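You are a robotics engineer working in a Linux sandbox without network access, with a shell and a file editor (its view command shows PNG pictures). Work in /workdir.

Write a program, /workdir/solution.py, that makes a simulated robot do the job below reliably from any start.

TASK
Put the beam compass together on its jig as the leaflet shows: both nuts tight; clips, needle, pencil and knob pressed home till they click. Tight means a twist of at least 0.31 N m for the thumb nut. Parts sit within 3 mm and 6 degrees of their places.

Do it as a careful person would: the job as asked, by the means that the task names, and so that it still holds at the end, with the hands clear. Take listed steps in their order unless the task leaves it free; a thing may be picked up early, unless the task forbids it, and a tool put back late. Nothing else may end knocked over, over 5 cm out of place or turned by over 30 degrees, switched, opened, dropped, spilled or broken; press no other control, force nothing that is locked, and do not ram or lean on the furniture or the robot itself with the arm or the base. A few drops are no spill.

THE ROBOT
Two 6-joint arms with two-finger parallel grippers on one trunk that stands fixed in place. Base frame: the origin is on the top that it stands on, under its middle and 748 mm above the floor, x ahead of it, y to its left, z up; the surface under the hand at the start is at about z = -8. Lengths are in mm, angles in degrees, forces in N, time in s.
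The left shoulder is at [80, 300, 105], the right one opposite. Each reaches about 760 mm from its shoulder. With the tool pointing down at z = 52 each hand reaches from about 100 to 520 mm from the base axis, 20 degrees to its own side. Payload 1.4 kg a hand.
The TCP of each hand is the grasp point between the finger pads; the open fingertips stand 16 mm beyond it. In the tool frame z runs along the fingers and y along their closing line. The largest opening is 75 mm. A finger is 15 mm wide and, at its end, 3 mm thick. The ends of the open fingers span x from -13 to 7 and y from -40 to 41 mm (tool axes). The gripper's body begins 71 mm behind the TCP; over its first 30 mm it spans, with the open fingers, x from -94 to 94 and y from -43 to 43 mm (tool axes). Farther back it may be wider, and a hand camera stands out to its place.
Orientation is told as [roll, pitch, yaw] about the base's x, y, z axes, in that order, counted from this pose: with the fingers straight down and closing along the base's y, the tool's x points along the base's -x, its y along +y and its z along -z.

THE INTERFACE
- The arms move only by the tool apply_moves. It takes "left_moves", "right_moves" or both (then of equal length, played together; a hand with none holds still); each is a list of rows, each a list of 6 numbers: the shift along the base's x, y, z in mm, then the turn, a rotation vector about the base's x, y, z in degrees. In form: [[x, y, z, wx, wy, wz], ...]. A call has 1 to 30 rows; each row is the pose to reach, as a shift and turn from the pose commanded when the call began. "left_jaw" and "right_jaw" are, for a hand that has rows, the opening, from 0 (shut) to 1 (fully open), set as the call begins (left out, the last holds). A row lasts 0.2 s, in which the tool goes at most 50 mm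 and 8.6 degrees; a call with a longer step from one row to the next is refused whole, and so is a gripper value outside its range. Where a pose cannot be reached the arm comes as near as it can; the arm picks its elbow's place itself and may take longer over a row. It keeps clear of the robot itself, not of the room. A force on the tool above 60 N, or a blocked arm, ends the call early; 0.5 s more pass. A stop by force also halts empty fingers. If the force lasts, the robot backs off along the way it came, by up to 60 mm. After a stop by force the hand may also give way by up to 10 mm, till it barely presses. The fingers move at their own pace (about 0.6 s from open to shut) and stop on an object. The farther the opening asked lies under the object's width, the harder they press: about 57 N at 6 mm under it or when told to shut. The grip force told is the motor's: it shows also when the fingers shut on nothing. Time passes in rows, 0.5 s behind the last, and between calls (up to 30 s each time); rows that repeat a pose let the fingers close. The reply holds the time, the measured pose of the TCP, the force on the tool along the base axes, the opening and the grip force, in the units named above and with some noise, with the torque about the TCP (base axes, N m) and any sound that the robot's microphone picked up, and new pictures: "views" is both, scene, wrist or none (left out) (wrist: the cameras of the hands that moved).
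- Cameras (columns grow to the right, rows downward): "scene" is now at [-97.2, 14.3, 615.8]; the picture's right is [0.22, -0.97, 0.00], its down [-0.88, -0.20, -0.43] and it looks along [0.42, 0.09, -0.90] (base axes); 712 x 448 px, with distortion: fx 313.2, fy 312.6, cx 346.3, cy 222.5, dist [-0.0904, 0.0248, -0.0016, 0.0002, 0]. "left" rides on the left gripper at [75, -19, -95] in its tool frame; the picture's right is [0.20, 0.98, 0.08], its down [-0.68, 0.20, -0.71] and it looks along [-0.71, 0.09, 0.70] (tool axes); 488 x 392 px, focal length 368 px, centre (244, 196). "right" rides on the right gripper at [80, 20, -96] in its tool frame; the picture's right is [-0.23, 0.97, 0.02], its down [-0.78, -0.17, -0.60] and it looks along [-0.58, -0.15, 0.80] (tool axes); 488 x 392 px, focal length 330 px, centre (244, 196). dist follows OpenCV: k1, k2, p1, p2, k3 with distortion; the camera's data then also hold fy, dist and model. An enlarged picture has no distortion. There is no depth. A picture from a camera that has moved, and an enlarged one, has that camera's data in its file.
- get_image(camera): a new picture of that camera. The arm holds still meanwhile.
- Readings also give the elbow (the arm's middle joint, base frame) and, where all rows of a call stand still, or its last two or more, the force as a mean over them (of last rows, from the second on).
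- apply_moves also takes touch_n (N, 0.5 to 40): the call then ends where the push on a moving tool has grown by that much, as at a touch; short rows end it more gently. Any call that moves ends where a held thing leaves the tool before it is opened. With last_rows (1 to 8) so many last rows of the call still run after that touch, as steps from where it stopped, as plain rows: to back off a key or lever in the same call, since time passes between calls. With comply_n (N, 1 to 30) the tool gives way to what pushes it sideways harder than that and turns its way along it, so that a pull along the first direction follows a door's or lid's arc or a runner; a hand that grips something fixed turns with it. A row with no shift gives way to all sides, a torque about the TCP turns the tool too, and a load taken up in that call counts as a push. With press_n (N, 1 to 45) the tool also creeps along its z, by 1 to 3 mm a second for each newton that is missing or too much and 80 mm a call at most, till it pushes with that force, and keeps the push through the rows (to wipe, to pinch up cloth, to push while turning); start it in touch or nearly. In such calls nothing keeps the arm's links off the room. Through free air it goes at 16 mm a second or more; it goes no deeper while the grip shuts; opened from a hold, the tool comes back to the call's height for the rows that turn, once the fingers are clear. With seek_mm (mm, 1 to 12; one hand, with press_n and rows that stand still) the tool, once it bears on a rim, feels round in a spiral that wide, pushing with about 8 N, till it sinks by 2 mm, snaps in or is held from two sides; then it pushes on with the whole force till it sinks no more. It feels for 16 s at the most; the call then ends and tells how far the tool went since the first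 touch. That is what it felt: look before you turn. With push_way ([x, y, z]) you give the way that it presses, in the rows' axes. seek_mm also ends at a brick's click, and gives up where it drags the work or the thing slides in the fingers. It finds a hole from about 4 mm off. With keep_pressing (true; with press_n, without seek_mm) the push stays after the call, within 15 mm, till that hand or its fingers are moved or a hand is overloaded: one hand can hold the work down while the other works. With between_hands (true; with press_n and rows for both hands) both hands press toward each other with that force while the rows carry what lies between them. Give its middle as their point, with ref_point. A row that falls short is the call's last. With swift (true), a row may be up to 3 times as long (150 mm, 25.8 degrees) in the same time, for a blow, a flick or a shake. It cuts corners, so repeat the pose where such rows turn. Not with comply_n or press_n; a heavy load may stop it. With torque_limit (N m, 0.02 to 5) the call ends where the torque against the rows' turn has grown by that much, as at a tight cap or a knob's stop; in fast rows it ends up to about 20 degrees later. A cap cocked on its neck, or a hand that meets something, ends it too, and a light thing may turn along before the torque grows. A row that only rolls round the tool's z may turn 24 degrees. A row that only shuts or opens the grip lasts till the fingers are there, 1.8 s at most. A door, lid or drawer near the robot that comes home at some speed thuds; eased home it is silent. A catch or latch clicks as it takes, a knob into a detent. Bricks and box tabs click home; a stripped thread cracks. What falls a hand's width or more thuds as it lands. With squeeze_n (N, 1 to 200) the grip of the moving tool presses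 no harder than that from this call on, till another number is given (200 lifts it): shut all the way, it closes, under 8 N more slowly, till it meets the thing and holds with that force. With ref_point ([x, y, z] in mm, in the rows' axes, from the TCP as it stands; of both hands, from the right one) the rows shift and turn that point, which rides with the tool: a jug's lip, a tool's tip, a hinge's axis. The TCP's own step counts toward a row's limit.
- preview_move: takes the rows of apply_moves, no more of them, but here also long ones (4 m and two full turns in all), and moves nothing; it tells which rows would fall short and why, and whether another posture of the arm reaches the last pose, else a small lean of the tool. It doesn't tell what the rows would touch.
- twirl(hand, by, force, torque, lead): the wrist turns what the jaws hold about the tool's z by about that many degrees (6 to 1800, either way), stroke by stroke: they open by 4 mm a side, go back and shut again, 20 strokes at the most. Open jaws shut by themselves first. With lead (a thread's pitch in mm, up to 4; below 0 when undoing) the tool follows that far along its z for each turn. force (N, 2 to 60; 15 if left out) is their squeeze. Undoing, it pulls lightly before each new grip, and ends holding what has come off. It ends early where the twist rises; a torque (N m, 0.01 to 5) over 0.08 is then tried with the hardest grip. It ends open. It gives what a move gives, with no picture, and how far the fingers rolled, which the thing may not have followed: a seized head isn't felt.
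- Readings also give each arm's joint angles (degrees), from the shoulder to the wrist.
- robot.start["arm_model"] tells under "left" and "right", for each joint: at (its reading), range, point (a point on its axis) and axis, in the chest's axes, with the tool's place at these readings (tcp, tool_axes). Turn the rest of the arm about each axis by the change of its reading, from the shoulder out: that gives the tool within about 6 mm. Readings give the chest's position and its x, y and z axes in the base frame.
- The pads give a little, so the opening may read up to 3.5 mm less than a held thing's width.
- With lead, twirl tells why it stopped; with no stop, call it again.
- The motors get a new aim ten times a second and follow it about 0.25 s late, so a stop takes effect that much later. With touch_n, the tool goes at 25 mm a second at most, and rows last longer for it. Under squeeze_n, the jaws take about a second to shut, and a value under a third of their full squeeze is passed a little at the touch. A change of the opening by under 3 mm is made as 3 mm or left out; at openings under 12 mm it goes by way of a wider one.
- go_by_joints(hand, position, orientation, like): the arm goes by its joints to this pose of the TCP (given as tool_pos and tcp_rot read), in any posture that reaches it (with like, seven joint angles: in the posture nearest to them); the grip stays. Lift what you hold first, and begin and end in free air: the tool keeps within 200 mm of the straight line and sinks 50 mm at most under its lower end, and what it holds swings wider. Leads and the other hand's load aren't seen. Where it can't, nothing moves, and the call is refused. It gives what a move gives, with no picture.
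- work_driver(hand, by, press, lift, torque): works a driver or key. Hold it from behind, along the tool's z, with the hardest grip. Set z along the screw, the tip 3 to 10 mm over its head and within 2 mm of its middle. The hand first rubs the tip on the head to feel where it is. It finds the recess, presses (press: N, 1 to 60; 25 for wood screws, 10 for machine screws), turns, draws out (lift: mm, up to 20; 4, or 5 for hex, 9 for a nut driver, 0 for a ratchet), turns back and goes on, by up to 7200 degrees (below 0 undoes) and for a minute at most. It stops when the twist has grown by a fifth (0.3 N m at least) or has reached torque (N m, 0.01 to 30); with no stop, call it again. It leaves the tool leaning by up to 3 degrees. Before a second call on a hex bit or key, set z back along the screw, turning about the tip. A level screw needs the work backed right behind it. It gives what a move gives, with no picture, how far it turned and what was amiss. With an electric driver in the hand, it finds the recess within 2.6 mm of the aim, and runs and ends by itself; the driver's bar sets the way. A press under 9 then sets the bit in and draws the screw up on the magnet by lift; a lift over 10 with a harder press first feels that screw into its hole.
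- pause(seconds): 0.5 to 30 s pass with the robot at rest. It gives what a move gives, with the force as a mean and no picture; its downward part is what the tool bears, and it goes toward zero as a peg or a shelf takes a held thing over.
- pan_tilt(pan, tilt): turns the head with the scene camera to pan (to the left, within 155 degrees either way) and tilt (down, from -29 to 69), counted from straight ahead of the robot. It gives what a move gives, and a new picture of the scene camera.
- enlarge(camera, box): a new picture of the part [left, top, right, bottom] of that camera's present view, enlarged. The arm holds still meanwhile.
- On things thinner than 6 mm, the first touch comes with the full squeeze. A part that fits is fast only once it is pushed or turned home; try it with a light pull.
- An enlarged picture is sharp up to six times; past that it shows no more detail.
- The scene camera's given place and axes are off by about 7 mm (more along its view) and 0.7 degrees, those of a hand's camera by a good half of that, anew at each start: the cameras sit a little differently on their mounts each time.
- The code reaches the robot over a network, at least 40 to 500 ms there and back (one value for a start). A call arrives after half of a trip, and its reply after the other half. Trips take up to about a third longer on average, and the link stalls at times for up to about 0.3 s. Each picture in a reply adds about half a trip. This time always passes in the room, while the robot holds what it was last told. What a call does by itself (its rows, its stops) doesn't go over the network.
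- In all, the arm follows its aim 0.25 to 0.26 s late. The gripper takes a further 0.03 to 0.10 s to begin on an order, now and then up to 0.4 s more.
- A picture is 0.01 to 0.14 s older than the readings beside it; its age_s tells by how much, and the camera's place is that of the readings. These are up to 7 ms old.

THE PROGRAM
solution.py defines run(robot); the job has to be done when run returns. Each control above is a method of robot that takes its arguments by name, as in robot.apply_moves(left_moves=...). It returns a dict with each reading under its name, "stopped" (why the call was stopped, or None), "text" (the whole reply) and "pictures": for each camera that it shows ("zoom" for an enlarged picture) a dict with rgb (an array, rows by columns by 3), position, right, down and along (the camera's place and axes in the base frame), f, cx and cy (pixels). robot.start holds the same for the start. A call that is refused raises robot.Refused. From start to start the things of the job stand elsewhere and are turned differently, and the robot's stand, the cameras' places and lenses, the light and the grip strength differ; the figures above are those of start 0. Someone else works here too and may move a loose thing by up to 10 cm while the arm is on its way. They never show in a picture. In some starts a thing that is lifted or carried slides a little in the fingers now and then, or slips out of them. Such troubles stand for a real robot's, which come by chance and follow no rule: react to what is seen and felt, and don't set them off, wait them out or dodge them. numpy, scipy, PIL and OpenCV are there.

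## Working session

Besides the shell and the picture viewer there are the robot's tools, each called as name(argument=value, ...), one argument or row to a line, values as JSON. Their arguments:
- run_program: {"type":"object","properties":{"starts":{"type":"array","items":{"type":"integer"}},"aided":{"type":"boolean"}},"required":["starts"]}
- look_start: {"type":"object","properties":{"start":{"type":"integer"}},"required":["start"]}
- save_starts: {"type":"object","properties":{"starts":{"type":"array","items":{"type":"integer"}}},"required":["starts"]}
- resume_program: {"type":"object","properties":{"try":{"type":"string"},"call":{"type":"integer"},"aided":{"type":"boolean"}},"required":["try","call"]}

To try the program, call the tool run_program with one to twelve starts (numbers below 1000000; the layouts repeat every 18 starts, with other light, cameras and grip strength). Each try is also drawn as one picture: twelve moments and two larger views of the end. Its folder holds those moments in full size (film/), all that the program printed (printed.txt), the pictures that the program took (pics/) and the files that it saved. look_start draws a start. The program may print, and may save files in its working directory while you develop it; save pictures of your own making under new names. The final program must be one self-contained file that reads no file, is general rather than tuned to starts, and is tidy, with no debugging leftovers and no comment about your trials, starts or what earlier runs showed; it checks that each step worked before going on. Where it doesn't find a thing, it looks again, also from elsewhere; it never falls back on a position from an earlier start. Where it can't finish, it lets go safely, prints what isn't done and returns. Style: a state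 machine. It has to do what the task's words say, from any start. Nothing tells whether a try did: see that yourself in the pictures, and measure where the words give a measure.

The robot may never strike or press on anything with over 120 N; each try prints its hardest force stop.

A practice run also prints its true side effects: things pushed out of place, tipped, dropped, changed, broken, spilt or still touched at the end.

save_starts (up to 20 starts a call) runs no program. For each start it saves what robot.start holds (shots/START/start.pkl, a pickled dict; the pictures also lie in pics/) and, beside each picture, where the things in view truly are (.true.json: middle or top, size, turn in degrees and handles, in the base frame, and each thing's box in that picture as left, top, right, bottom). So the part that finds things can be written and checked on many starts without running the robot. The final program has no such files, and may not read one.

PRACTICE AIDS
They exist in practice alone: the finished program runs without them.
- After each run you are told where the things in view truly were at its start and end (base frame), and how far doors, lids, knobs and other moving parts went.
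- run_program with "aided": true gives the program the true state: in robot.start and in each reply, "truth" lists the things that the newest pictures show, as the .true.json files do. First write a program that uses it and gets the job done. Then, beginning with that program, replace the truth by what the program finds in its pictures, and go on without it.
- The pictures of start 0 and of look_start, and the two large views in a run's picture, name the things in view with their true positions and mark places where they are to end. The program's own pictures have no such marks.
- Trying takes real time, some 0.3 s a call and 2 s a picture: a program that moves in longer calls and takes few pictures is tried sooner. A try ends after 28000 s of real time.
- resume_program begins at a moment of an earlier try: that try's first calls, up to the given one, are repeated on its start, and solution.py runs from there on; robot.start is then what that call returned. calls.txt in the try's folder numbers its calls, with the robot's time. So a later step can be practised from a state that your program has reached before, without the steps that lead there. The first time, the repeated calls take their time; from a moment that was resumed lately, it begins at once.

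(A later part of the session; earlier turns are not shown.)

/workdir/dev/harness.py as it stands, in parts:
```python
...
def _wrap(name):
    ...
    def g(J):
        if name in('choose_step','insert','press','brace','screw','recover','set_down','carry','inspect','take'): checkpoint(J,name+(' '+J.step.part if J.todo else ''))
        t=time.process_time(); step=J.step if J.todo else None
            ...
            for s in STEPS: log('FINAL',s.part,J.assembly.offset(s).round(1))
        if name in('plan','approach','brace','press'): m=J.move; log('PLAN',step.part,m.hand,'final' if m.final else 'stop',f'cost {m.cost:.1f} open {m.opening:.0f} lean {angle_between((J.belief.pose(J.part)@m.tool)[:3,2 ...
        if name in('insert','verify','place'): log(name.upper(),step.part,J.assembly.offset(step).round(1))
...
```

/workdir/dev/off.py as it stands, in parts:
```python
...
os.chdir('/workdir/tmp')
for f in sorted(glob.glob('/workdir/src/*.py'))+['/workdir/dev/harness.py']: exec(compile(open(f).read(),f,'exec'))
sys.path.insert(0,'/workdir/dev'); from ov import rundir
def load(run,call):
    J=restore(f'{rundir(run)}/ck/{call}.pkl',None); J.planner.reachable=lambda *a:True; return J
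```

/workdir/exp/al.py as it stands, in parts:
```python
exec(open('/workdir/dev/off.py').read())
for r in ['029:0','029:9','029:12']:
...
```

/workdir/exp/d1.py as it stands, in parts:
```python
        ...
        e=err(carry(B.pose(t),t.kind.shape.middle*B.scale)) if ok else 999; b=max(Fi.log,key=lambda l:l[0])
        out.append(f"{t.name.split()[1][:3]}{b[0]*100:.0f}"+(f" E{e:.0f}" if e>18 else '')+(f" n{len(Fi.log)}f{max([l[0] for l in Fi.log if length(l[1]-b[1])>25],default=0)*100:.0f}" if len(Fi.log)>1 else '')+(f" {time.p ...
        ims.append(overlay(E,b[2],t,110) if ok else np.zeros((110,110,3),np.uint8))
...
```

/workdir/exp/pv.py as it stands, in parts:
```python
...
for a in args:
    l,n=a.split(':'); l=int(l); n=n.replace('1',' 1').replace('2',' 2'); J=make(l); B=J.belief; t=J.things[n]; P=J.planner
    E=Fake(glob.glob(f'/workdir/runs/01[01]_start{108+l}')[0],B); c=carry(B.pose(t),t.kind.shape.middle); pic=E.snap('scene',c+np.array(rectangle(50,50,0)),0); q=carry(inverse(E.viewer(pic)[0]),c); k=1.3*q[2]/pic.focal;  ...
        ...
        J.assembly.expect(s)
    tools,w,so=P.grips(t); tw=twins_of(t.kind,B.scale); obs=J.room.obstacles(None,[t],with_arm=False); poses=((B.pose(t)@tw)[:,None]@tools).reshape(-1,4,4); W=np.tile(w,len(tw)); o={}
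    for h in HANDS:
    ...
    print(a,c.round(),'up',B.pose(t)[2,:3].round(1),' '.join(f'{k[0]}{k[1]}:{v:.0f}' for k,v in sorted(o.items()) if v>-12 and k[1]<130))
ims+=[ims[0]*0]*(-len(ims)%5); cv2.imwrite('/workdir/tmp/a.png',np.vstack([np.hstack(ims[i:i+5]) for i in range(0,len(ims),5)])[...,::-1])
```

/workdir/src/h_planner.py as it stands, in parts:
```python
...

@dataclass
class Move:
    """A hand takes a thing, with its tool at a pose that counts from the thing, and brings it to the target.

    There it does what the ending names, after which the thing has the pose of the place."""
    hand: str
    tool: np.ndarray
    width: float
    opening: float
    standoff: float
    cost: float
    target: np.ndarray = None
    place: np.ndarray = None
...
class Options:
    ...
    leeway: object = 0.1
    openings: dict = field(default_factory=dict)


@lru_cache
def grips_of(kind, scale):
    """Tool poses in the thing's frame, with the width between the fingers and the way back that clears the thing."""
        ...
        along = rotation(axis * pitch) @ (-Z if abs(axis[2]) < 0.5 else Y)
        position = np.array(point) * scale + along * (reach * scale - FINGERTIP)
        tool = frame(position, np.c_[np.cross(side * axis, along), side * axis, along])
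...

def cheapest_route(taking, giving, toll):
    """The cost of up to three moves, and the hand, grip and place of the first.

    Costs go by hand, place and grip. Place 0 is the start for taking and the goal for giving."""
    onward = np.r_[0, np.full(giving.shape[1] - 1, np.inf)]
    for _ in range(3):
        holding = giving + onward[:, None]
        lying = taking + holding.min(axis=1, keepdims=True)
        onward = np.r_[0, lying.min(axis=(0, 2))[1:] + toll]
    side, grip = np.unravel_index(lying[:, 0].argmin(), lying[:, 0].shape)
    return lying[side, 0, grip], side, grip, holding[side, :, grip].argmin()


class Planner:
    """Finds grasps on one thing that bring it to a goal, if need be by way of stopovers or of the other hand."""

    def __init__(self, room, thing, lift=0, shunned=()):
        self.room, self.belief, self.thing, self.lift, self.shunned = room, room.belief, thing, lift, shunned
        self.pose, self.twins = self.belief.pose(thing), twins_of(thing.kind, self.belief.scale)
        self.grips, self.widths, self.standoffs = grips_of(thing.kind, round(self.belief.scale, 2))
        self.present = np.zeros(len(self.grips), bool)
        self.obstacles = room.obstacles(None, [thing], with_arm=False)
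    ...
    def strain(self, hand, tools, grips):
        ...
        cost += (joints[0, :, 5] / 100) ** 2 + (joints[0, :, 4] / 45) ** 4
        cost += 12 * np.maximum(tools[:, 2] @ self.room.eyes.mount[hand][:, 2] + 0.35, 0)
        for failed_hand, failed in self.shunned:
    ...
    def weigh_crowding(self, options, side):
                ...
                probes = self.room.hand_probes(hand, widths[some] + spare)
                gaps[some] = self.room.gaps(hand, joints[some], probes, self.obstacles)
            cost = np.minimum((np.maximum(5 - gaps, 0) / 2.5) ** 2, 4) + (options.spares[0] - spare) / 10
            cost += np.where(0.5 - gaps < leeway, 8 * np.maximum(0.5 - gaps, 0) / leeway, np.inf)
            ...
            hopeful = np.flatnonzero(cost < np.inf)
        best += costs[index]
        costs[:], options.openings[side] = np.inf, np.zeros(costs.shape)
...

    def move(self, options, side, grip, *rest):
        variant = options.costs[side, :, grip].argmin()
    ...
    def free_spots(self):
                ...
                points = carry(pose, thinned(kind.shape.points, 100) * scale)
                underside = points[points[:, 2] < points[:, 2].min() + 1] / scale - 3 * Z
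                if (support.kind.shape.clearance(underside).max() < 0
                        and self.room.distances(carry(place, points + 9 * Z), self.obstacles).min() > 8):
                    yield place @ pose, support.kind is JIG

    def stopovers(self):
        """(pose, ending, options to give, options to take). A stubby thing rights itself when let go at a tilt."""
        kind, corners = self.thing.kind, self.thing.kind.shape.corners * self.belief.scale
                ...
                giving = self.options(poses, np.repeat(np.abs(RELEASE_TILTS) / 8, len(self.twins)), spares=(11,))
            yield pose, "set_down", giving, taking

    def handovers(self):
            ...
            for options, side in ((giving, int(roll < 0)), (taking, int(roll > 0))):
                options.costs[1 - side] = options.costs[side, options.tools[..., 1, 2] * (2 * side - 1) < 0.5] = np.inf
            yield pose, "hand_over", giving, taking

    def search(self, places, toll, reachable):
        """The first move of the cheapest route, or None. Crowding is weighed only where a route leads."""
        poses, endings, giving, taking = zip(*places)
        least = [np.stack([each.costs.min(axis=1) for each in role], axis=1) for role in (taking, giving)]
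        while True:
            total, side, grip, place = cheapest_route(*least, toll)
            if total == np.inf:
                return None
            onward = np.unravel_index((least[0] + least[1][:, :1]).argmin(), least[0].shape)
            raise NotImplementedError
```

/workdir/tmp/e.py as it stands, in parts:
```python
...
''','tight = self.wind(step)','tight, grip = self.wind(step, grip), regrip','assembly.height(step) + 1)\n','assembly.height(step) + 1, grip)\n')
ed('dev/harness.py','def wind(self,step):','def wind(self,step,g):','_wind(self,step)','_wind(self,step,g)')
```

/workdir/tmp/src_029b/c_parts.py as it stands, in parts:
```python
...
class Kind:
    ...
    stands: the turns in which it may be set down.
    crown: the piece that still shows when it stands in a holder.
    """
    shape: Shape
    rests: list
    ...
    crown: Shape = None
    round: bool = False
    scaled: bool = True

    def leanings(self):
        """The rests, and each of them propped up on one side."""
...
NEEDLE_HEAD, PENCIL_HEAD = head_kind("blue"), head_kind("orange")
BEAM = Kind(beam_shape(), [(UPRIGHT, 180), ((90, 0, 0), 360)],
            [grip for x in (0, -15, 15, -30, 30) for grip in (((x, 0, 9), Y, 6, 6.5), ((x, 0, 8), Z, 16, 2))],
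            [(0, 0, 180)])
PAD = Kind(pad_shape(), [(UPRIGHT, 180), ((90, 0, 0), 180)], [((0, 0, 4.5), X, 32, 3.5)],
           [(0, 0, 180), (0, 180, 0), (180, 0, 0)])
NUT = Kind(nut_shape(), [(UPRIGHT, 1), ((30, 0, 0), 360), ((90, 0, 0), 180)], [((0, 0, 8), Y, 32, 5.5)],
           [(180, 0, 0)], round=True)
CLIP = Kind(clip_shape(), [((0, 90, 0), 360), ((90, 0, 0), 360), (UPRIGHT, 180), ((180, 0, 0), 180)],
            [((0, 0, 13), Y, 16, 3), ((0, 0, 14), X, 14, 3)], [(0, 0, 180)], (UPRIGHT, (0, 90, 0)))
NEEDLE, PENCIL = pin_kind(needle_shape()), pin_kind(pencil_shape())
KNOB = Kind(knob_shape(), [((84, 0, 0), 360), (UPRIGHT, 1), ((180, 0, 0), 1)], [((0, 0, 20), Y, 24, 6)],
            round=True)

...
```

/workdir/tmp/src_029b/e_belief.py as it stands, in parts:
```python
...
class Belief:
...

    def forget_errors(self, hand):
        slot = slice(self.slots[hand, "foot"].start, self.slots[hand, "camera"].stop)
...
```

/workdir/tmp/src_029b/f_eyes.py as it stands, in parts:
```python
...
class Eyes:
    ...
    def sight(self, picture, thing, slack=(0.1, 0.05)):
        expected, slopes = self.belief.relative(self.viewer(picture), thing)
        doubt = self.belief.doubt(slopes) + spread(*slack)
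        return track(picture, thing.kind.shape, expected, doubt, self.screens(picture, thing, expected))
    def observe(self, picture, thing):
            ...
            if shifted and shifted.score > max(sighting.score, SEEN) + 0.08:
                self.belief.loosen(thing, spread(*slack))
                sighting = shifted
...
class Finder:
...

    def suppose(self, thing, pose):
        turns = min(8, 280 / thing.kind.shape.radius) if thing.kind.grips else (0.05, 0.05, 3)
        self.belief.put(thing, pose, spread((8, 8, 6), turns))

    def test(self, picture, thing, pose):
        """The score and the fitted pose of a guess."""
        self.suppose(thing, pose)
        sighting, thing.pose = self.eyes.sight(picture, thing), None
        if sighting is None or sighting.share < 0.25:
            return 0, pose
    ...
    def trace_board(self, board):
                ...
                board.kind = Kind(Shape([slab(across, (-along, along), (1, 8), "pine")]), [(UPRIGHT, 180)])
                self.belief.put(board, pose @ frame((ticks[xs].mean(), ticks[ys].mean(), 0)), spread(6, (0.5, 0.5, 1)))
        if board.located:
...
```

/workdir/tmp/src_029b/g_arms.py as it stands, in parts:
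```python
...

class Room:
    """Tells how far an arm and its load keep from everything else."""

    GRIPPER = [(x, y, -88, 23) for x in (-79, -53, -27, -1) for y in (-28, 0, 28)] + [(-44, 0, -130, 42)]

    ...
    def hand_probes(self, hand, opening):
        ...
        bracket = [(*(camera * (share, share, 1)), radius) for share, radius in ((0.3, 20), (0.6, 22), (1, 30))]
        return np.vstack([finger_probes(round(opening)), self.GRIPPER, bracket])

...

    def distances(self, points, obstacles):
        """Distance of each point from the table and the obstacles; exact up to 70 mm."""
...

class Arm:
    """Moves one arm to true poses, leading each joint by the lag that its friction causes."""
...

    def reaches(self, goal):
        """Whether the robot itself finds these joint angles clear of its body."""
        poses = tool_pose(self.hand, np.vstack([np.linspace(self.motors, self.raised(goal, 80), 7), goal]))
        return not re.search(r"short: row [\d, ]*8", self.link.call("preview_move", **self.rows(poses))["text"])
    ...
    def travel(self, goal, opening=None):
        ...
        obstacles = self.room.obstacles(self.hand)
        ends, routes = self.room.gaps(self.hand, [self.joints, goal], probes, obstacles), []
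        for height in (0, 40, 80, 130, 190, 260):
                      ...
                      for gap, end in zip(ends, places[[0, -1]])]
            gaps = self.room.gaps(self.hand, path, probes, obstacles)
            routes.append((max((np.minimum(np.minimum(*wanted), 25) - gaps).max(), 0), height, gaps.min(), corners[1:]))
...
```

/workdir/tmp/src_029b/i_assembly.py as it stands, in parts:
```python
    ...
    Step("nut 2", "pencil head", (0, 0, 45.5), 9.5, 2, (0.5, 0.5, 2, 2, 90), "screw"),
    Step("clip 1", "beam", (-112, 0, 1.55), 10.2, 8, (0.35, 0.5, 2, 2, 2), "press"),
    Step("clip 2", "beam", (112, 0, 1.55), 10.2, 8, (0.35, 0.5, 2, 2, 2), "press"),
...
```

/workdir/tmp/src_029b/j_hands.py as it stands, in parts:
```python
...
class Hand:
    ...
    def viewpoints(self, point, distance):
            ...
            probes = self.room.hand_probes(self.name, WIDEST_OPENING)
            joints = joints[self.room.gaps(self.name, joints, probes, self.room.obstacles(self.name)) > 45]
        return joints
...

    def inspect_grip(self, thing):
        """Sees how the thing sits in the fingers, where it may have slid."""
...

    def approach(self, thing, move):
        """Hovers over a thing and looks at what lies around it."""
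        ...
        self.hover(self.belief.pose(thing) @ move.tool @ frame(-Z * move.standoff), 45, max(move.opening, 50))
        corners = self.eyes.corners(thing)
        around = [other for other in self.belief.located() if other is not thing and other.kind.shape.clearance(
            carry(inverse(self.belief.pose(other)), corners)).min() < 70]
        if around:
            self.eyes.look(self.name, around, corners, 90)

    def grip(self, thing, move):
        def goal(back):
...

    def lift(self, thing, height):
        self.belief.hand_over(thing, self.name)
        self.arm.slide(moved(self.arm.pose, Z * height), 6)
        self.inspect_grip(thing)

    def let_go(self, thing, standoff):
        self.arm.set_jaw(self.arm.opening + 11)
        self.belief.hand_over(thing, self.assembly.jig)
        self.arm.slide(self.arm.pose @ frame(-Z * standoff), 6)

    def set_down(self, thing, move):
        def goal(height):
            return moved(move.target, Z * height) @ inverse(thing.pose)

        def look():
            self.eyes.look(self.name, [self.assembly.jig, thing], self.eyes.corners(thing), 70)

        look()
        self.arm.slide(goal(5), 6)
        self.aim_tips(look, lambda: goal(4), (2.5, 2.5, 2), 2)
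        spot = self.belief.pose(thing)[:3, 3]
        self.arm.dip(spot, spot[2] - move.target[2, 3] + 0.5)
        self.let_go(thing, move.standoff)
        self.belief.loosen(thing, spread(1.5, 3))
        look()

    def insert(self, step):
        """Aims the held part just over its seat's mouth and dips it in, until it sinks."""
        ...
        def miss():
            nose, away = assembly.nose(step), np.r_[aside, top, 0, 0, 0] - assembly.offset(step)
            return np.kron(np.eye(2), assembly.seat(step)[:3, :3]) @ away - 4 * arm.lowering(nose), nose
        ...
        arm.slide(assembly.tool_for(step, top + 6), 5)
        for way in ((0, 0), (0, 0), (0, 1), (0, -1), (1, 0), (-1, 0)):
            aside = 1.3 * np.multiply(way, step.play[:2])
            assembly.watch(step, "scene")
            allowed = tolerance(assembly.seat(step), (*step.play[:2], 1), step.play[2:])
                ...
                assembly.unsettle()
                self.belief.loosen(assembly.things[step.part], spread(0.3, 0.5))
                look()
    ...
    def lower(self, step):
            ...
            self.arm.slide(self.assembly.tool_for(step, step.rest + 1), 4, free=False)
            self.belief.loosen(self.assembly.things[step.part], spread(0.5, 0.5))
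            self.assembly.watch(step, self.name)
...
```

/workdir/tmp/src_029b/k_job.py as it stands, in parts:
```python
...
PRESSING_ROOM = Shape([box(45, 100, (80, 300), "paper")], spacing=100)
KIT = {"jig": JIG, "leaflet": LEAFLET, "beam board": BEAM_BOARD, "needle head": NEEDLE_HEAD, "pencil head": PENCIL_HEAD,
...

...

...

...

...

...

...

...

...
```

```bash
cd /workdir && cat > tmp/e1.py <<'E'
import sys; sys.path.insert(0,'/workdir/dev')
from ed import ed
ed('h',('def cheapest_route','class Planner'),'''def cheapest_route(taking, giving, toll):
    """The cost of up to three moves, and (role, hand, place, grip) of both ends of each; role 0 takes, 1 gives.

    Costs go by hand, place and grip. Place 0 is the start for taking and the goal for giving."""
    onward, levels = np.r_[0, np.full(giving.shape[1] - 1, np.inf)], []
    for _ in range(3):
        holding = giving + onward[:, None]
        lying = taking + holding.min(axis=1, keepdims=True)
        onward, levels = np.r_[0, lying.min(axis=(0, 2))[1:] + toll], [(lying, holding), *levels]
    total, place, route = lying[:, 0].min(), 0, []
    for lying, holding in levels:
        side, grip = np.unravel_index(lying[:, place].argmin(), lying[:, place].shape)
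        route.append((0, side, place, grip))
        place = holding[side, :, grip].argmin()
        route.append((1, side, place, grip))
        if place == 0:
            break
    return total, route


''',('    def search(self',None),'''    def search(self, places, toll, reachable):
        """The first move of the cheapest route, or None. Crowding is weighed only where a route leads."""
        poses, endings, *roles = zip(*places)
        while True:
            total, route = cheapest_route(*(np.stack([each.least for each in role], axis=1) for role in roles), toll)
            if total == np.inf:
                return None
            ends = [(roles[role][place], side, grip) for role, side, place, grip in route]
            unweighed = [(options, side) for options, side, _ in ends if side not in options.openings]
            if unweighed:
                self.weigh_crowding(*unweighed[0])
                continue
            for options, side, grip in ends[int(self.present[ends[0][2]]):2]:
                variant = options.costs[side, :, grip].argmin()
                if not reachable(HANDS[side], options.tools[variant, grip]):
                    options.charge((side, variant, grip), np.inf)
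                    break
            else:
                move, place = self.move(*ends[0], total), route[1][2]
                move.target = options.tools[variant, grip] @ inverse(move.tool)
                move.place, move.ending = poses[place], endings[place]
                return move

    def first_move(self, goal, screwed, leeway, stops, reachable, giver=None):
        """How to begin bringing the thing to its goal, or None.

        The leeway allows for doubt about where it lies. A giver holds the thing out for the other hand."""
        holder = self.thing.carrier if self.thing.carrier in HANDS and not giver else None
        if holder:
            self.add_present_grip()

        def start(skews):
            options = self.options(self.pose @ self.twins, 0, skews, leeway=leeway)
            if holder:
                options.charge(..., np.inf)
                options.charge((HANDS.index(holder), 0, -1), 0)
                options.openings = dict.fromkeys((0, 1), np.zeros(options.costs.shape[1:]))
            if giver:
                options.charge(HANDS.index(giver), np.inf)
                options.neighbours = [(shape, pose, 1) for shape, pose in self.room.eyes.body(giver)]
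            return options

        end = self.options(goal @ self.twins, spares=(9,), leeway=np.where(self.present, 2.5, 0.1))
        if screwed:
            end.charge((..., np.abs(end.tools[..., 2, 0] + 0.19) > np.where(self.present, 0.33, 0.2)), np.inf)
            end.charge(..., end.costs + 10 * np.isinf(end.costs).mean(axis=1, keepdims=True) - 6)
        toll = STOPOVER_COST * (1 + stops)
        move = self.search([(goal, "insert", start(SKEWS[:1]), end)], toll, reachable)
        if move is None or move.cost > toll + 3:
            first = goal, "insert", start(SKEWS if self.thing.kind.stubby and not holder else SKEWS[:1]), end
            move = self.search([first, *self.stopovers(), *self.handovers()], toll, reachable)
        return move

    def pushing_grip(self, hand, neighbours):
        """The grip on the seated thing with which a hand pushes down best, keeping well off the neighbours."""
        options, side = self.options(self.pose @ self.twins, spares=(20, 13), neighbours=neighbours), HANDS.index(hand)
        self.weigh_crowding(options, side)
        if options.least[side].min() == np.inf:
            raise Trouble(f"the {hand} hand finds no grip on the {self.thing.name}")
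        return self.move(options, side, options.least[side].argmin(), options.least[side].min())
''',
'''    openings: dict = field(default_factory=dict)
''','''    neighbours: list = None
    openings: dict = field(default_factory=dict)

    def __post_init__(self):
        self.least = self.costs.min(axis=1)

    def charge(self, index, costs):
        self.costs[index] = costs
        self.least = self.costs.min(axis=1)
''',
('        best += costs[index]','    def move('),'''        if options.neighbours and len(joints):
            gaps = self.room.gaps(hand, joints, self.room.hand_probes(hand, openings), options.neighbours, 30)
            best += (np.maximum(30 - gaps, 0) / 8) ** 2
        crowding, options.openings[side] = np.full(costs.shape, np.inf), np.zeros(costs.shape)
        crowding[index], options.openings[side][index] = best, openings
        options.charge(side, costs + crowding)

''',
'probes, self.obstacles)\n            cost','probes, self.obstacles, 5)\n            cost',
'options to give, options to take','options to take, options to give',
'yield pose, "set_down", giving, taking','yield pose, "set_down", taking, giving',
'yield pose, "hand_over", giving, taking','yield pose, "hand_over", taking, giving',
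'''                options.costs[1 - side] = options.costs[side, options.tools[..., 1, 2] * (2 * side - 1) < 0.5] = np.inf
''','''                options.charge(1 - side, np.inf)
                options.charge((side, options.tools[..., 1, 2] * (2 * side - 1) < 0.5), np.inf)
''',
"self.room.distances(carry(place, points + 9 * Z), self.obstacles).min() > 8","self.room.distances(carry(place, points + 9 * Z), self.obstacles, 9).min() > 8")
ed('g',('@lru_cache\ndef finger_probes','class Room'),'''def finger_probes():
    """Balls (x, y, z, radius) over the finger on the side of +y, with the jaws shut."""
    sections = np.array([(*xs, *ys, z) for xs, ys, z in FINGER_SECTIONS])
    balls = []
    for z in (15.8, 13, 9, 4, -2, -9, -17, -26, -36, -47, -59):
        x0, x1, y0, y1 = (np.interp(z, sections[:, 4], column) for column in sections.T[:4])
        xs = np.linspace(x0, x1, 2 + int((x1 - x0) / (6 - z / 10)))
        balls += [(x, y, z, (16 - z) / 20) for x in xs for y in (y0, y1)]
    return np.array(balls)


''',
"    GRIPPER = [(x, y, -88, 23)","    FINGER = finger_probes()\n    GRIPPER = [(x, y, -88, 22)",
"        return np.vstack([finger_probes(round(opening)), self.GRIPPER, bracket])",
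'''        finger = self.FINGER + np.multiply.outer(opening, [(0, 0.5, 0, 0)])
        body = np.zeros(finger.shape[:-2] + (1, 1)) + (self.GRIPPER + bracket)
        return np.concatenate([finger, finger * (1, -1, 1, 1), body], axis=-2)''',
('    def distances(','class Arm'),'''    def distances(self, points, obstacles, reach):
        """Distance of each point from the table and the obstacles; exact up to its reach."""
        nearest, reach = carry(inverse(self.table()), points)[:, 2], np.float32(reach)
        low, high = points.min(axis=0), points.max(axis=0)
        for shape, pose, size in obstacles:
            middle = carry(pose, shape.middle * size)
            if length(middle - np.clip(middle, low, high)) < shape.radius * size + reach.max():
                local = np.float32(carry(inverse(pose), points) / size)
                outside = np.maximum.reduce([*(np.abs(local - shape.middle) - (shape.high - shape.low) / 2).T])
                near = np.flatnonzero(outside * size < reach)
                for solid in shape.solids if len(near) else ():
                    nearest[near] = np.minimum(nearest[near], solid.distance(local[near]) * size)
        return nearest

    def gaps(self, hand, joints, probes, obstacles, widest):
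        """The narrowest gap at each row of joint angles; exact up to the widest that matters."""
        frames, points, radii = self.belief.frames(hand, np.atleast_2d(joints)), [], []
        for link, balls in {6: probes, **ARM_PROBES}.items():
            points.append(balls[..., :3] @ frames[:, link, :3, :3].transpose(0, 2, 1) + frames[:, link, None, :3, 3])
            radii.append(np.broadcast_to(balls[..., 3], points[-1].shape[:2]))
        points, radii = np.hstack(points).reshape(-1, 3), np.hstack(radii).ravel()
        return (self.distances(points, obstacles, radii + widest) - radii).reshape(len(frames), -1).min(axis=1)


''',
"[self.joints, goal], probes, obstacles), []","[self.joints, goal], probes, obstacles, 30), []",
"path, probes, obstacles)","path, probes, obstacles, 30)",
'''    def reaches(self, goal):
        """Whether the robot itself finds these joint angles clear of its body."""
''','''    def reaches(self, tool):
        """Whether the robot itself finds this tool pose clear of its body."""
        goal = self.belief.joints_to_reach(self.hand, tool)[0]
''')
ed('c','''    crown: the piece that still shows when it stands in a holder.
''','''    crown: the piece that still shows when it stands in a holder.
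    flat: its grips are on flat faces. stubby: it is about as long as wide, so that the jaws may close on it askew.
''','''    round: bool = False
''','''    round: bool = False
    flat: bool = False
    stubby: bool = False
''',
('BEAM = Kind','NUT = Kind'),'''BEAM = Kind(beam_shape(), [(UPRIGHT, 180), ((90, 0, 0), 360)],
            [((x, 0, 9), Y, 6, 6.5) for x in (0, -15, 15, -30, 30)] + [((x, 0, 8), Z, 16, 2) for x in (-35, 35)],
            [(0, 0, 180)], flat=True)
PAD = Kind(pad_shape(), [(UPRIGHT, 180), ((90, 0, 0), 180)], [((0, 0, 4.5), X, 32, 3.5)],
           [(0, 0, 180), (0, 180, 0), (180, 0, 0)], flat=True)
''',
"[((0, 0, 13), Y, 16, 3), ((0, 0, 14), X, 14, 3)], [(0, 0, 180)], (UPRIGHT, (0, 90, 0)))",
"[((0, 0, 13), Y, 16, 3), ((0, 0, 14), X, 14, 3), ((0, 0, 10), Z, 20, 3)], [(0, 0, 180)],\n            (UPRIGHT, (0, 90, 0)), flat=True, stubby=True)",
"[((0, 0, 20), Y, 24, 6)],\n            round=True)","[((0, 0, 20), Y, 24, 6)],\n            stands=(UPRIGHT, (84, 0, 0)), round=True, stubby=True)")
ed('e','''    def forget_errors''','''    def freedom(self, thing, shift, turn):
        """Covariance of a thing's unseen motion, in its own axes. A flat thing in the jaws only slides along them."""
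        if thing.kind.flat and thing.carrier in HANDS:
            return turned_spread(thing.pose[:3, :3].T, spread((shift, 0.05, shift), (0.05, turn, 0.05)))
        return spread(shift, turn)

    def stir(self, thing, shift, turn):
        self.loosen(thing, self.freedom(thing, shift, turn))

    def forget_errors''')
ed('f',"doubt = self.belief.doubt(slopes) + spread(*slack)","doubt = self.belief.doubt(slopes) + turned_spread(expected[:3, :3], self.belief.freedom(thing, *slack))",
"self.belief.loosen(thing, spread(*slack))","self.belief.stir(thing, *slack)",
('    def suppose','    def test'),'''    def suppose(self, thing, pose):
        """Begins with a rough pose. A board is known to lie on the same table as the jig."""
        base = self.jig if self.jig.located and thing is not self.jig else None
        pose, on_table = inverse(self.belief.pose(base)) @ pose, bool(base) and not thing.kind.grips
        turns = min(8, 280 / thing.kind.shape.radius) if thing.kind.grips else (0.05, 0.05, 3)
        self.belief.put(thing, moved(pose, -Z * pose[2, 3] * on_table), spread((8, 8, 0.3 if on_table else 6), turns), base)
        self.belief.hand_over(thing, None)

''',
"self.belief.put(board, pose @ frame((ticks[xs].mean(), ticks[ys].mean(), 0)), spread(6, (0.5, 0.5, 1)))","self.suppose(board, pose @ frame((ticks[xs].mean(), ticks[ys].mean(), 0)))")
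ed('j',"self.room.obstacles(self.name)) > 45]","self.room.obstacles(self.name), 46) > 45]")
E
python3 tmp/e1.py && cat > exp/pl.py <<'E'
# offline planning over the surveyed layouts
exec(open('/workdir/dev/off.py').read())
def make(l):
    J=Job(types.SimpleNamespace(start=pickle.load(open(f'/workdir/shots/{l}/start.pkl','rb')))); B=J.belief; sc,out,hi=pickle.load(open(f'/workdir/tmp/sv/{l}.pkl','rb')); B.values[0]=sc
    J.things['head board'].kind=Kind(Shape([slab(hi[0],(-hi[1],hi[1]),(1,8),'pine')]),[])
    for n,p in out.items():
        if 'board' in n: p[2,3]=out['jig'][2,3]
        B.put(J.things[n],p,spread(1,1))
    for n in out:
        t=J.things[n]
        if t.kind.grips and t.kind not in(NEEDLE,PENCIL):
            c=J.eyes.corners(t); m=c.mean(0); m[2]=out['jig'][2,3]+4
            on=any(J.things[b].kind.shape.clearance(carry(inverse(out[b]),m[None])/sc)[0]<0 for b in('head board','beam board'))
            z=out['jig'][2,3]+8*sc*on
            if t.kind is BEAM and on and l not in(10,17): z+=9.3*sc
            B.put(t,moved(out[n],Z*(z-c[:,2].min())),spread(1,1))
    if not J.things['needle'].located: B.put(J.things['needle'],out['beam board']@frame(np.array((3.2,-117.1,12))*sc),spread(1,1))
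    if not J.things['beam'].located: B.put(J.things['beam'],frame((162,-87,out['jig'][2,3]),Z*-84),spread(1,1))
    rng=np.random.default_rng(l+int(os.environ.get('SEED',0)))
    for h in HANDS: B.read_joints(h,PARKED[h]); s=B.slots[h,'joints']; B.values[s]=rng.normal(size=6)*[1.5,1.5,2,2.5,2,3]*('SEED' in os.environ)
    return J
if len(sys.argv)>1:
  for l in map(int,sys.argv[1:]):
    J=make(l); B=J.belief; o=[]; t0=time.process_time()
    for s in STEPS:
        t=J.things[s.part]; w=''
        for k in range(5):
            if os.environ.get('ONLY') and s.part.split()[0] not in os.environ['ONLY']: break
            P=lambda lw:Planner(J.room,t,s.lift).first_move(J.assembly.seat(s),s.fastening=='screw',lw,k,lambda *a:True)
            m=P(2) or (w:=w+'!') and P(6)
            if m is None: w+='NONE'; break
            f=lambda p:f"{angle_between(p[:3,2],-Z)*(1 if p[2,0]<0.02 else -1):.0f}"
            w+=(f"{m.cost:.0f}" if k==0 else '>')+m.hand[0].upper()+(f"{f(B.pose(t)@m.tool)}/{f(m.target@m.tool)}" if m.cost>8 or k else '')
            B.put(t,m.place,spread(1,1))
            if m.ending=='insert': break
        J.assembly.expect(s)
        if w: o.append(s.part[0]+w)
    print(l,*o,f'{time.process_time()-t0:.0f}s',flush=True)
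E
sed -i 's/self.planner = Planner(self.belief, self.room, self.reachable)/pass/' src/k_job.py; sed -i 's/ J.planner.reachable=lambda \*a:True;//' dev/off.py
(timeout 550 python3 exp/pl.py 0 1 2 3 4 5 6 7 > tmp/p1.txt 2>&1 &  timeout 550 python3 exp/pl.py 8 9 10 11 12 13 14 16 17 > tmp/p2.txt 2>&1; wait); tail -n 12 tmp/p1.txt tmp/p2.txt | cut -c1-220
```

```text
==> tmp/p1.txt <==
0 n0L p1L b!17R38/37 p6L p10L16/15 n2L n4L c26R-8/-7>R-38/37>L-7/-8 c20R-31/60 n3L p2R k14R-14/67 30s
1 n2L p2L b2L p6L p6L n2L n2L c18R-40/38>L0/0 c16R-22/67 n2L p2L k15R34/-37>L8/7 26s
2 n1L p3L b1R p5L p8L-6/-7 n2L n5L c20R24/-53>L23/23 c15R24/-67 n4R p3R k14R21/-60 30s
3 n0L p2L b18R5/45>L45/8 p6L p11L16/15 n2L n10L-13/22 c18L33/-60 c17R31/-60 n5R p3R k15L20/-60 24s
4 n0L p1L b4R p5L p8L-6/-7 n2L n4L c22L33/-60 c15R32/-60 n5R p2R k10R33/-45 23s
5 n1L p2L b!9R23/22 p5L p11L-7/-8 n2L n4L c44R-45/-22>L38/-53 c15R29/-60 n5R p3R k12R29/-60 24s
6 n0L p2L b1R p6L p8L n2L n3L c18R29/-45>L22/23 c21R2/0>R-37/52 n3L p4R k12R36/-52 23s
7 n1L p7L>R0/0 b1R p8R9/7 p14R24/22 n2R n3R c22R-7/-7>L-37/53 c24R2/0>R45/-45 n3R p2R k13R30/-53 29s

==> tmp/p2.txt <==
8 n0L p2L b1R p5L p8L-6/-7 n2L n6L c15L32/-60 c14R32/-60 n4R p2R k17L14/-60 22s
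9 n0L p9L23/22>L0/0 b1L p12L15/15 p5L n2L n2L c22L32/-45>L0/0 c22L-46/30>L0/0 n2L p2L k16L3/6>L-39/45 31s
10 n1L p1L b!10R15/15 p5L p7L n2L n2L c29R-8/-8>L37/-53 c23R-41/52 n5L p3R k11L22/-60 26s
11 n0L p1L b1R p5L p9L6/7 n2L n5L c23R-15/-15>L30/-60 c6R n3L p3R k14R35/-52 28s
12 n0L p0L b2L p5L p9L-7/-8 n2L n3L c20R2/0>L30/-60 c17R31/-45>R15/15 n5L p3R k10R35/-53 27s
13 n0L p2L b!14R32/30 p6L p7L n3L n8L c21R-30/45>L0/0 c17R-29/60 n2L p3L k12L21/-60 31s
14 n1L p1L b1R p5L p6L n1L n2L c!33R-22/-22>L38/-53 c21R2/0>R-45/45 n4L p3R k11L28/-60 41s
16 n1R p3R b1R p8L p5R n2R n5R c21R-2/0>L-45/45 c21R0/0>R37/-52 n2R p2R k14R-30/60 16s
17 n1L p4L b1R p7L p!NONE n1L n10R22/22 c24R23/-53>R23/22 c21R-7/-7>R30/-60 n3R p2R k16R-28/52 20s
```

```bash
cd /workdir && python3 - <<'E'
import sys; sys.path.insert(0,'/workdir/dev')
from ed import ed
ed('exp/pv.py','; P=J.planner','',('    tools,w,so=P.grips','ims+=[ims'),'''    P=Planner(J.room,t,s.lift); O=P.options(P.pose@P.twins); G=P.options(J.assembly.seat(s)@P.twins); print(a,c.round(),'up',B.pose(t)[2,:3].round(1))
    for side,h in enumerate(HANDS):
      for nm,Q in(('at',O),('goal',G)):
        o=[]
        for i in np.argsort(Q.costs[side].ravel())[:12:2]:
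            v,g=np.unravel_index(i,Q.costs[side].shape)
            if Q.costs[side,v,g]<np.inf:
                q=B.joints_to_reach(h,Q.tools[v,g])[0]; pr=J.room.hand_probes(h,P.widths[g]+8); gs=[J.room.gaps(h,q,pr,[ob],5)[0] for ob in P.obstacles]; k=np.argmin(gs); nmz=[x.name for x in J.things.values() if x.kind.shape is P.obstacles[k][0]]
                o.append(f"{Q.costs[side,v,g]:.0f}/{angle_between(Q.tools[v,g][:3,2],-Z):.0f}d/{gs[k]:.0f}{(nmz or ['fix'])[0][:6]}")
        print('  ',h,nm,*o)
''')
E
python3 exp/pv.py 17:pad2 0:beam 13:beam 5:beam 10:beam 2>&1 | cut -c1-200
```

```text
17:pad2 [372. 248.  -1.] up [-0. -0.  1.]
   left at 0/1d/1head b 0/1d/0head b 0/6d/1head b 0/6d/-0head b 0/9d/1head b 0/9d/-0head b
   left goal 3/30d/-0beam 4/30d/-0beam 4/38d/-1beam 4/38d/-1beam 5/30d/-1beam 5/30d/-1beam
   right at
   right goal 0/8d/-0beam 0/8d/1beam 0/0d/0beam 0/0d/1beam 0/15d/-0beam 0/15d/1beam
0:beam [ 359. -261.   14.] up [ 0. -0.  1.]
   left at
   left goal 0/8d/30jig 0/8d/43jig 0/8d/55jig 1/15d/29jig 1/15d/42jig 1/15d/56jig
   right at 0/2d/12beam b 0/2d/12beam b 0/2d/-3pencil 0/2d/-18pencil 0/2d/-23pencil 0/8d/12beam b
   right goal 1/15d/30jig 1/15d/44jig 1/15d/56jig 1/22d/30jig 1/22d/42jig 1/22d/56jig
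13:beam [ 294. -269.   13.] up [-0.  -0.2  1. ]
   left at 4/25d/-25pencil 5/32d/-17pencil 5/25d/-22pencil 5/32d/-22pencil 5/39d/-23pencil 6/39d/-21pencil
   left goal 1/15d/28jig 1/8d/28jig 1/15d/40jig 1/8d/41jig 1/15d/53jig 1/15d/41jig
   right at 0/13d/11beam b 0/13d/11beam b 0/13d/-2pencil 0/13d/-16pencil 0/13d/-25pencil 0/15d/10beam b
   right goal 0/15d/41jig 0/15d/28jig 1/15d/53jig 1/22d/28jig 1/22d/40jig 1/22d/53jig
5:beam [ 319. -312.   14.] up [ 0. -0.  1.]
   left at
   left goal 0/8d/39jig 0/8d/27jig 0/8d/50jig 0/8d/38jig 0/15d/27jig 0/15d/38jig
   right at 0/2d/11pencil 0/2d/-1pencil 0/2d/-11pencil 0/2d/-14pencil 0/2d/-9pencil 0/7d/12beam b
   right goal 0/7d/39jig 0/7d/50jig 0/7d/27jig 0/7d/38jig 0/15d/27jig 0/15d/38jig
10:beam [ 288. -140.   -5.] up [-0. -0.  1.]
   left at 1/15d/-12needle 1/15d/-12needle 1/7d/-11needle 1/15d/-11needle 1/2d/-13needle 1/7d/-10needle
   left goal 0/8d/26jig 0/8d/37jig 0/0d/26jig 0/8d/48jig 0/8d/38jig 0/8d/26jig
   right at 0/2d/-3beam b 0/2d/-3beam b 0/2d/-3beam b 0/2d/-3beam b 0/2d/-12needle 0/7d/-3beam b
   right goal 1/15d/38jig 1/15d/27jig 1/15d/50jig 1/15d/37jig 1/22d/26jig 1/22d/37jig
```

View /workdir/tmp/a.png

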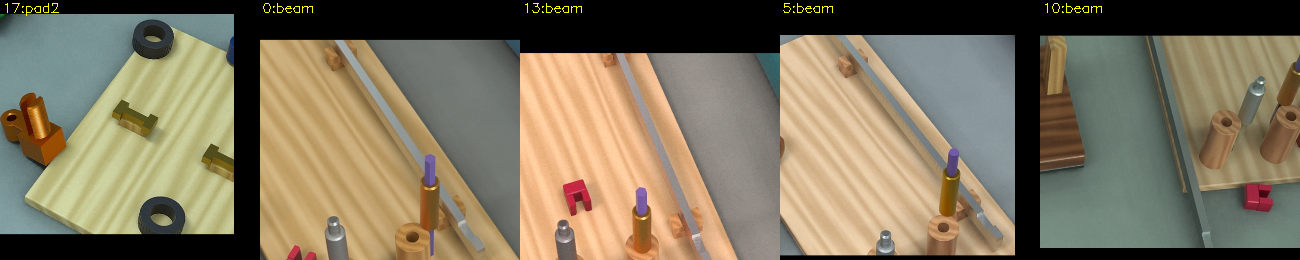

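```bash
cd /workdir && cat > tmp/t1.py <<'E'
import sys; sys.argv=sys.argv[:1]
exec(open('/workdir/exp/pl.py').read())
for l in (0,13):
  J=make(l); B=J.belief; s=STEPS[2]; t=J.things['beam']
  for x in STEPS[:2]: J.assembly.expect(x)
  P=Planner(J.room,t,s.lift); O=P.options(P.pose@P.twins,leeway=2); G=P.options(J.assembly.seat(s)@P.twins,spares=(9,))
  a,b=O.least[1].copy(),G.least[1].copy(); P.weigh_crowding(O,1); P.weigh_crowding(G,1)
  for g in np.argsort(O.least[1])[:8]: print(P.grips[g][:3,3].round(),P.grips[g][:3,2].round(2),a[g].round(1),O.least[1,g].round(1),b[g].round(1),G.least[1,g].round(1),[B.joints_to_reach('right',G.tools[v,g])[0].round() for v in(0,1)])
E
python3 tmp/t1.py
```

```text
[31.  0. 19.] [ 0.  0. -1.] 0.0 0.0 inf inf [array([  46.,   26.,  -10.,  -17.,   -0., -137.]), array([ 58.,  65., -77.,  11.,  -0.,  31.])]
[-31.   0.  19.] [ 0.  0. -1.] 0.0 0.0 inf inf [array([ 58.,  65., -77.,  11.,  -0.,  31.]), array([  46.,   26.,  -10.,  -17.,   -0., -137.])]
[16.  0. 19.] [ 0.  0. -1.] 0.0 0.0 inf inf [array([  47.,   28.,  -14.,  -16.,   -0., -138.]), array([ 57.,  64., -77.,  11.,  -0.,  32.])]
[-16.   0.  19.] [ 0.  0. -1.] 0.0 0.0 inf inf [array([ 57.,  64., -77.,  11.,  -0.,  32.]), array([  47.,   28.,  -14.,  -16.,   -0., -138.])]
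[-1.  0. 19.] [ 0.13  0.   -0.99] 0.1 0.1 inf inf [array([ 57.,  66., -77.,  16.,  -4.,  32.]), array([  47.,   26.,   -8.,  -24.,    5., -138.])]
[ 1.  0. 19.] [-0.13  0.   -0.99] 0.1 0.1 inf inf [array([  47.,   26.,   -8.,  -24.,    5., -138.]), array([ 57.,  66., -77.,  16.,  -4.,  32.])]
[30.  0. 19.] [ 0.13  0.   -0.99] 0.1 0.1 inf inf [array([  48.,   32.,  -20.,   -7.,   -5., -139.]), array([ 56.,  57., -65.,   0.,   4.,  33.])]
[-30.   0.  19.] [-0.13  0.   -0.99] 0.1 0.1 inf inf [array([ 56.,  57., -65.,   0.,   4.,  33.]), array([  48.,   32.,  -20.,   -7.,   -5., -139.])]
[30.  0. 18.] [ 0.  0. -1.] 0.3 0.3 inf inf [array([  47.,   26.,   -9.,  -18.,   -0., -151.]), array([ 55.,  66., -77.,  10.,  -0.,  21.])]
[-30.   0.  18.] [ 0.  0. -1.] 0.3 0.3 inf inf [array([ 55.,  66., -77.,  10.,  -0.,  21.]), array([  47.,   26.,   -9.,  -18.,   -0., -151.])]
[-15.   0.  18.] [ 0.  0. -1.] 0.3 0.3 inf inf [array([ 54.,  65., -77.,  10.,  -0.,  22.]), array([  48.,   29.,  -13.,  -17.,   -0., -152.])]
[15.  0. 18.] [ 0.  0. -1.] 0.3 0.3 inf inf [array([  48.,   29.,  -13.,  -17.,   -0., -152.]), array([ 54.,  65., -77.,  10.,  -0.,  22.])]
[31.  0. 18.] [-0.13  0.   -0.99] 0.4 0.4 inf inf [array([  45.,   20.,    2.,  -29.,    4., -150.]), array([ 55.,  68., -77.,  15.,  -3.,  20.])]
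[-31.   0.  18.] [ 0.13  0.   -0.99] 0.4 0.4 inf inf [array([ 55.,  68., -77.,  15.,  -3.,  20.]), array([  45.,   20.,    2.,  -29.,    4., -150.])]
[28.  0. 18.] [ 0.13  0.   -0.99] 0.4 0.4 inf inf [array([  48.,   33.,  -20.,   -7.,   -3., -153.]), array([ 54.,  64., -77.,   4.,   3.,  22.])]
[-28.   0.  18.] [-0.13  0.   -0.99] 0.4 0.4 inf inf [array([ 54.,  64., -77.,   4.,   3.,  22.]), array([  48.,   33.,  -20.,   -7.,   -3., -153.])]
```

```bash
cd /workdir && cat > tmp/e1.py <<'E'
import sys; sys.path.insert(0,'/workdir/dev')
from ed import ed
ed('h',"along * (reach * scale - FINGERTIP)","along * (reach * scale - FINGERTIP - 2.5 * abs(math.sin(pitch * math.pi / 90)))",
('                underside = ','                    yield place'),'''                if self.room.distances(carry(place, points + 9 * Z), self.obstacles, 9).min() > 8:
''',
"        cost += 12 * np.maximum(tools","        cost += ((self.grips[grips] @ (0, 0, FINGERTIP, 1))[:, 0] / 25) ** 2\n        cost += 12 * np.maximum(tools")
ed('c',"for x in (0, -15, 15, -30, 30)]","for x in range(-54, 55, 18)]","((0, 0, 13), Y, 16, 3)","((0, 0, 13), Y, 16, 4)","Y, 24, 6)],\n            stands","Y, 24, 7)],\n            stands")
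ed('i',"(0.35, 0.5, 2, 2, 2)","(0.35, 0.4, 2, 2, 1.2)")
ed('j',('    def inspect_grip','    def approach'),'''    def square(self, thing):
        """Supposes that the jaws have turned a thing flat against themselves, as surely as their opening fits that."""
        point, axis, width, _ = max(thing.kind.grips, key=lambda grip: abs(thing.pose[1, :3] @ grip[1]))
        pinch, across = frame(np.array(point) * self.belief.scale), thing.pose[:3, :3] @ axis
        pose = moved(thing.pose @ pinch, turn=turn_onto(across, Y * across[1]))
        misfit = max(abs(self.arm.opening + 0.8 - width * self.belief.scale) - 0.6, 0)
        doubt = spread((1, 0.4, 1), (0.4, 1.5, 0.4)) + min(misfit, 1) * spread(1.5, 10)
        self.belief.put(thing, moved(pose, -Y * pose[1, 3]) @ inverse(pinch), doubt, self.name)

    def inspect_grip(self, thing):
        """Sees how the thing sits in the fingers, where it may have slid."""
        for shift, turn in ((1, 1.5), (4, 12)):
            self.belief.stir(thing, shift, turn)
            if self.holds() and self.eyes.look(self.name, [thing]) != [False]:
                return
        raise Trouble(f"the {thing.name} is not in the hand as it should be")

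    def look_around(self, thing):
        corners = self.eyes.corners(thing)
        around = [other for other in self.belief.located() if other is not thing and other.kind.shape.clearance(
            carry(inverse(self.belief.pose(other)), corners)).min() < 70]
        if around:
            self.eyes.look(self.name, around, corners, 90)

''',
('        corners = self.eyes.corners(thing)\n        around = [other for other in self.belief.located() if other is not thing and other.kind.shape.clearance(\n            carry(inverse(self.belief.pose(other)), corners)).min() < 70]\n        if around:\n            self.eyes.look(self.name, around, corners, 90)\n\n    def grip','    def grip'),'        self.look_around(thing)\n\n',
('    def lift(','    def insert'),'''    def lift(self, thing, height):
        self.belief.hand_over(thing, self.name)
        if thing.kind.flat:
            self.square(thing)
        self.arm.slide(moved(self.arm.pose, Z * height), 6)
        self.inspect_grip(thing)

    def let_go(self, thing, standoff, carrier):
        self.arm.set_jaw(self.arm.opening + 11)
        self.belief.hand_over(thing, carrier)
        self.arm.slide(self.arm.pose @ frame(-Z * standoff), 6)

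    def set_down(self, thing, move):
        def goal(height):
            return moved(move.target, Z * height) @ inverse(thing.pose)

        self.look_around(thing)
        self.arm.slide(goal(6), 6)
        self.aim_tips(lambda: self.look_around(thing), lambda: goal(5), (2.5, 2.5, 2), 2)
        spot = self.belief.pose(thing)[:3, 3]
        self.arm.dip(spot, spot[2] - move.target[2, 3] + 1.5)
        self.let_go(thing, move.standoff, None)
        thing.pose = moved(move.place, self.belief.pose(thing)[:3, 3] - move.target[:3, 3])
        self.belief.put(thing, thing.pose, spread(3, 5))
        self.eyes.look(self.name, [thing])

''',
"np.r_[aside, top, 0, 0, 0]","np.r_[aside[:2], top, 0, 0, aside[2]]",
'''        for way in ((0, 0), (0, 0), (0, 1), (0, -1), (1, 0), (-1, 0)):
            aside = 1.3 * np.multiply(way, step.play[:2])
''','''        for way in (0, 0, Y, -Y, X, -X, Z, -Z):
            aside = 1.3 * np.multiply(way, (*step.play[:2], min(step.play[4], 1.5)))
''',
"self.belief.loosen(assembly.things[step.part], spread(0.3, 0.5))","self.belief.stir(assembly.things[step.part], 0.3, 0.5)",
"self.belief.loosen(self.assembly.things[step.part], spread(0.5, 0.5))","self.belief.stir(self.assembly.things[step.part], 0.5, 0.5)")
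ed('j','''        thing.pose = moved(move.place, self.belief.pose(thing)[:3, 3] - move.target[:3, 3])
        self.belief.put(thing, thing.pose, spread(3, 5))
''','''        self.belief.put(thing, moved(move.place, (self.belief.pose(thing) - move.target)[:3, 3]), spread(3, 5))
''')
ed('k',"        pass\n        self.state, self.todo","        self.state, self.todo",
'''        self.move = self.origin = None
        self.setbacks, self.refuted, self.second_chance = [], [], False
''','''        self.move, self.attempt = None, Attempt()
''',
"class Job:",'''@dataclass
class Attempt:
    """What has happened so far in the present step."""
    setbacks: list = field(default_factory=list)
    refuted: list = field(default_factory=list)
    shunned: list = field(default_factory=list)
    stops: int = 0
    origin: np.ndarray = None
    second_chance: bool = False


class Job:''',
'''        self.setbacks, self.refuted, self.origin, self.link.clicked = [], [], None, False
        pass
''','''        self.attempt, self.link.clicked = Attempt(), False
''',
"self.setbacks","self.attempt.setbacks","self.refuted","self.attempt.refuted","self.origin","self.attempt.origin","self.second_chance","self.attempt.second_chance",
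"self.planner.stops","self.attempt.stops","self.planner.shunned","self.attempt.shunned",
'    SET_DOWN = "set_down"\n','    SET_DOWN = "set_down"\n    HAND_OVER = "hand_over"\n',
('    def reachable','    def seek('),'''    def reachable(self, name, tool):
        other = self.other(self.hands[name])
        if not other.arm.held():
            other.park()
        return self.hands[name].arm.reaches(tool)

''',
('    def choose_move','        if move is None'),'''    def choose_move(self, leeway, giver=None):
        planner = Planner(self.room, self.part, self.step.lift, self.attempt.shunned)
        move = planner.first_move(self.assembly.seat(self.step), self.step.fastening == "screw", leeway,
                                  self.attempt.stops, self.reachable, giver)
''',
"return State.INSERT if self.move.final else State.SET_DOWN","return State(self.move.ending)",
('    def put_back','    def insert'),'''    def hand_over(self):
        giver = self.hand
        self.attempt.stops += 1
        self.choose_move(leeway=0.1, giver=giver.name)
        self.hand.grip(self.part, self.move)
        if not self.hand.holds():
            raise Trouble(f"the {self.hand.name} hand missed the {self.step.part}")
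        giver.let_go(self.part, 50, self.hand.name)
        self.hand.lift(self.part, 10)
        return State.PLAN

    def put_back(self):
        self.move.target = self.move.place = self.attempt.origin
        self.hand.hover(moved(self.move.target, Z * self.step.lift) @ inverse(self.part.pose), 25)
        return State.SET_DOWN

''',
"self.hand.let_go(self.part, self.move.standoff)","self.hand.let_go(self.part, self.move.standoff, self.jig)",
'helper.let_go(self.things["beam"], 25)','helper.let_go(self.things["beam"], 25, self.jig)',
"self.planner.pushing_grip(beam, self.other(presser).name, [kept_free])","Planner(self.room, beam).pushing_grip(self.other(presser).name, [kept_free])",
"self.planner.pushing_grip(self.part, self.step.presser, neighbours)","Planner(self.room, self.part, 0, self.attempt.shunned).pushing_grip(self.step.presser, neighbours)",
"        if self.part.located and self.part.carrier in HANDS:\n","        if self.part.located and self.part.carrier in HANDS:\n            self.move.hand = self.part.carrier\n")
ed('dev/harness.py',"'final' if m.final else 'stop'","m.ending","angle_between((m.target@m.tool)[:3,2],-Z):.0f}","angle_between((m.target@m.tool)[:3,2],-Z) if m.target is not None else 0:.0f}","'set_down','carry'","'set_down','hand_over','carry'","'brace','press'): m=","'brace','press','hand_over'): m=")
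E
python3 tmp/e1.py; export SEED=5; (timeout 550 python3 exp/pl.py 0 1 2 3 4 5 6 7 > tmp/p1.txt 2>&1 &  timeout 550 python3 exp/pl.py 8 9 10 11 12 13 14 16 17 > tmp/p2.txt 2>&1; wait); tail -qn 12 tmp/p1.txt tmp/p2.txt | cut -c1-220
```

```text
0 n0L p1L b9R-8/-7>R15/15 p5L p5L n2L n3L c25R-15/-15>R-38/37>L-7/-8 c19R31/-60 n3L p2R k13R-14/67 34s
1 n2L p2L b2L p5L p5L n2L n1L c17R-40/38>L0/0 c15R-22/67 n2L p2L k14R34/-37>L8/7 22s
2 n1L p3L b3R p5L p7L n2L n4L c20R24/-53>L23/23 c14R24/-67 n4R p2R k13R28/-52 28s
3 n0L p3L b22R5/45>L47/15 p5L p6L n2L n5L c16L33/-60 c16R31/-60 n4R p2R k14L20/-60 29s
4 n0L p1L b5R p5L p5L n2L n3L c22L33/-60 c15R32/-60 n4R p2R k10R33/-45 28s
5 n1L p2L b8R8/7 p5L p6L n2L n3L c40R-47/-37>L38/-53 c14R29/-60 n5R p2R k11R29/-60 21s
6 n0L p2L b4R p5L p5L n1L n3L c17R29/-45>L22/23 c21R13/15>R-38/52 n3L p8L k11R36/-52 26s
7 n1L p7L>R0/0 b1R p5R p7R n2R n2R c20R-7/-7>L-37/53 c22R2/0>R45/-45 n2R p2R k13R30/-53 25s
8 n0L p2L b3R p5L p6L n2L n4L c15L32/-60 c14R32/-60 n3R p2R k16L14/-60 24s
9 n0L p9L23/22>L8/7 b2L p6L p4L n3L n2L c21R31/-45>L8/7 c22L6/8>R-45/45 n2L p2L k17L-8/-2>L-47/37 25s
10 n1L p1L b!11R7/7 p4L p6L n2L n2L c28R-16/-15>L37/-53 c21R-41/52 n5L p2R k11L22/-60 26s
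11 n0L p1L b5R p4L p5L n1L n3L c23R-15/-15>L30/-60 c6R n3L p3R k14R35/-52 33s
12 n0L p0L b2R p5L p7L n2L n2L c18R2/0>L30/-60 c16R31/-45>R15/15 n5L p3R k10R27/-60 31s
13 n0L p3L b9R-15/-7>R15/15 p5L p5L n2L n6L c19R-37/37>L-7/-8 c16R-29/60 n2L p2R k11L21/-60 39s
14 n1L p1L b6R p5L p5L n2L n2L c!29R-28/-22>L38/-53 c19R-8/-7>R-45/45 n4L p2R k11L28/-60 40s
16 n1R p3R b1R p5R p5R n2R n4R c19R-2/0>L-45/45 c19R0/0>R37/-52 n2R p2R k13R23/-67 14s
17 n1L p5L b1R p5L p8L n2L n5R c23R-8/-8>L-45/45 c20R-8/-7>R30/-60 n3R p2R k15R-35/45 15s
```

```bash
cd /workdir && dev/mk.sh dev/full.py && python3 -m pyflakes solution.py 2>/dev/null | head
```

```text
(no output)
```

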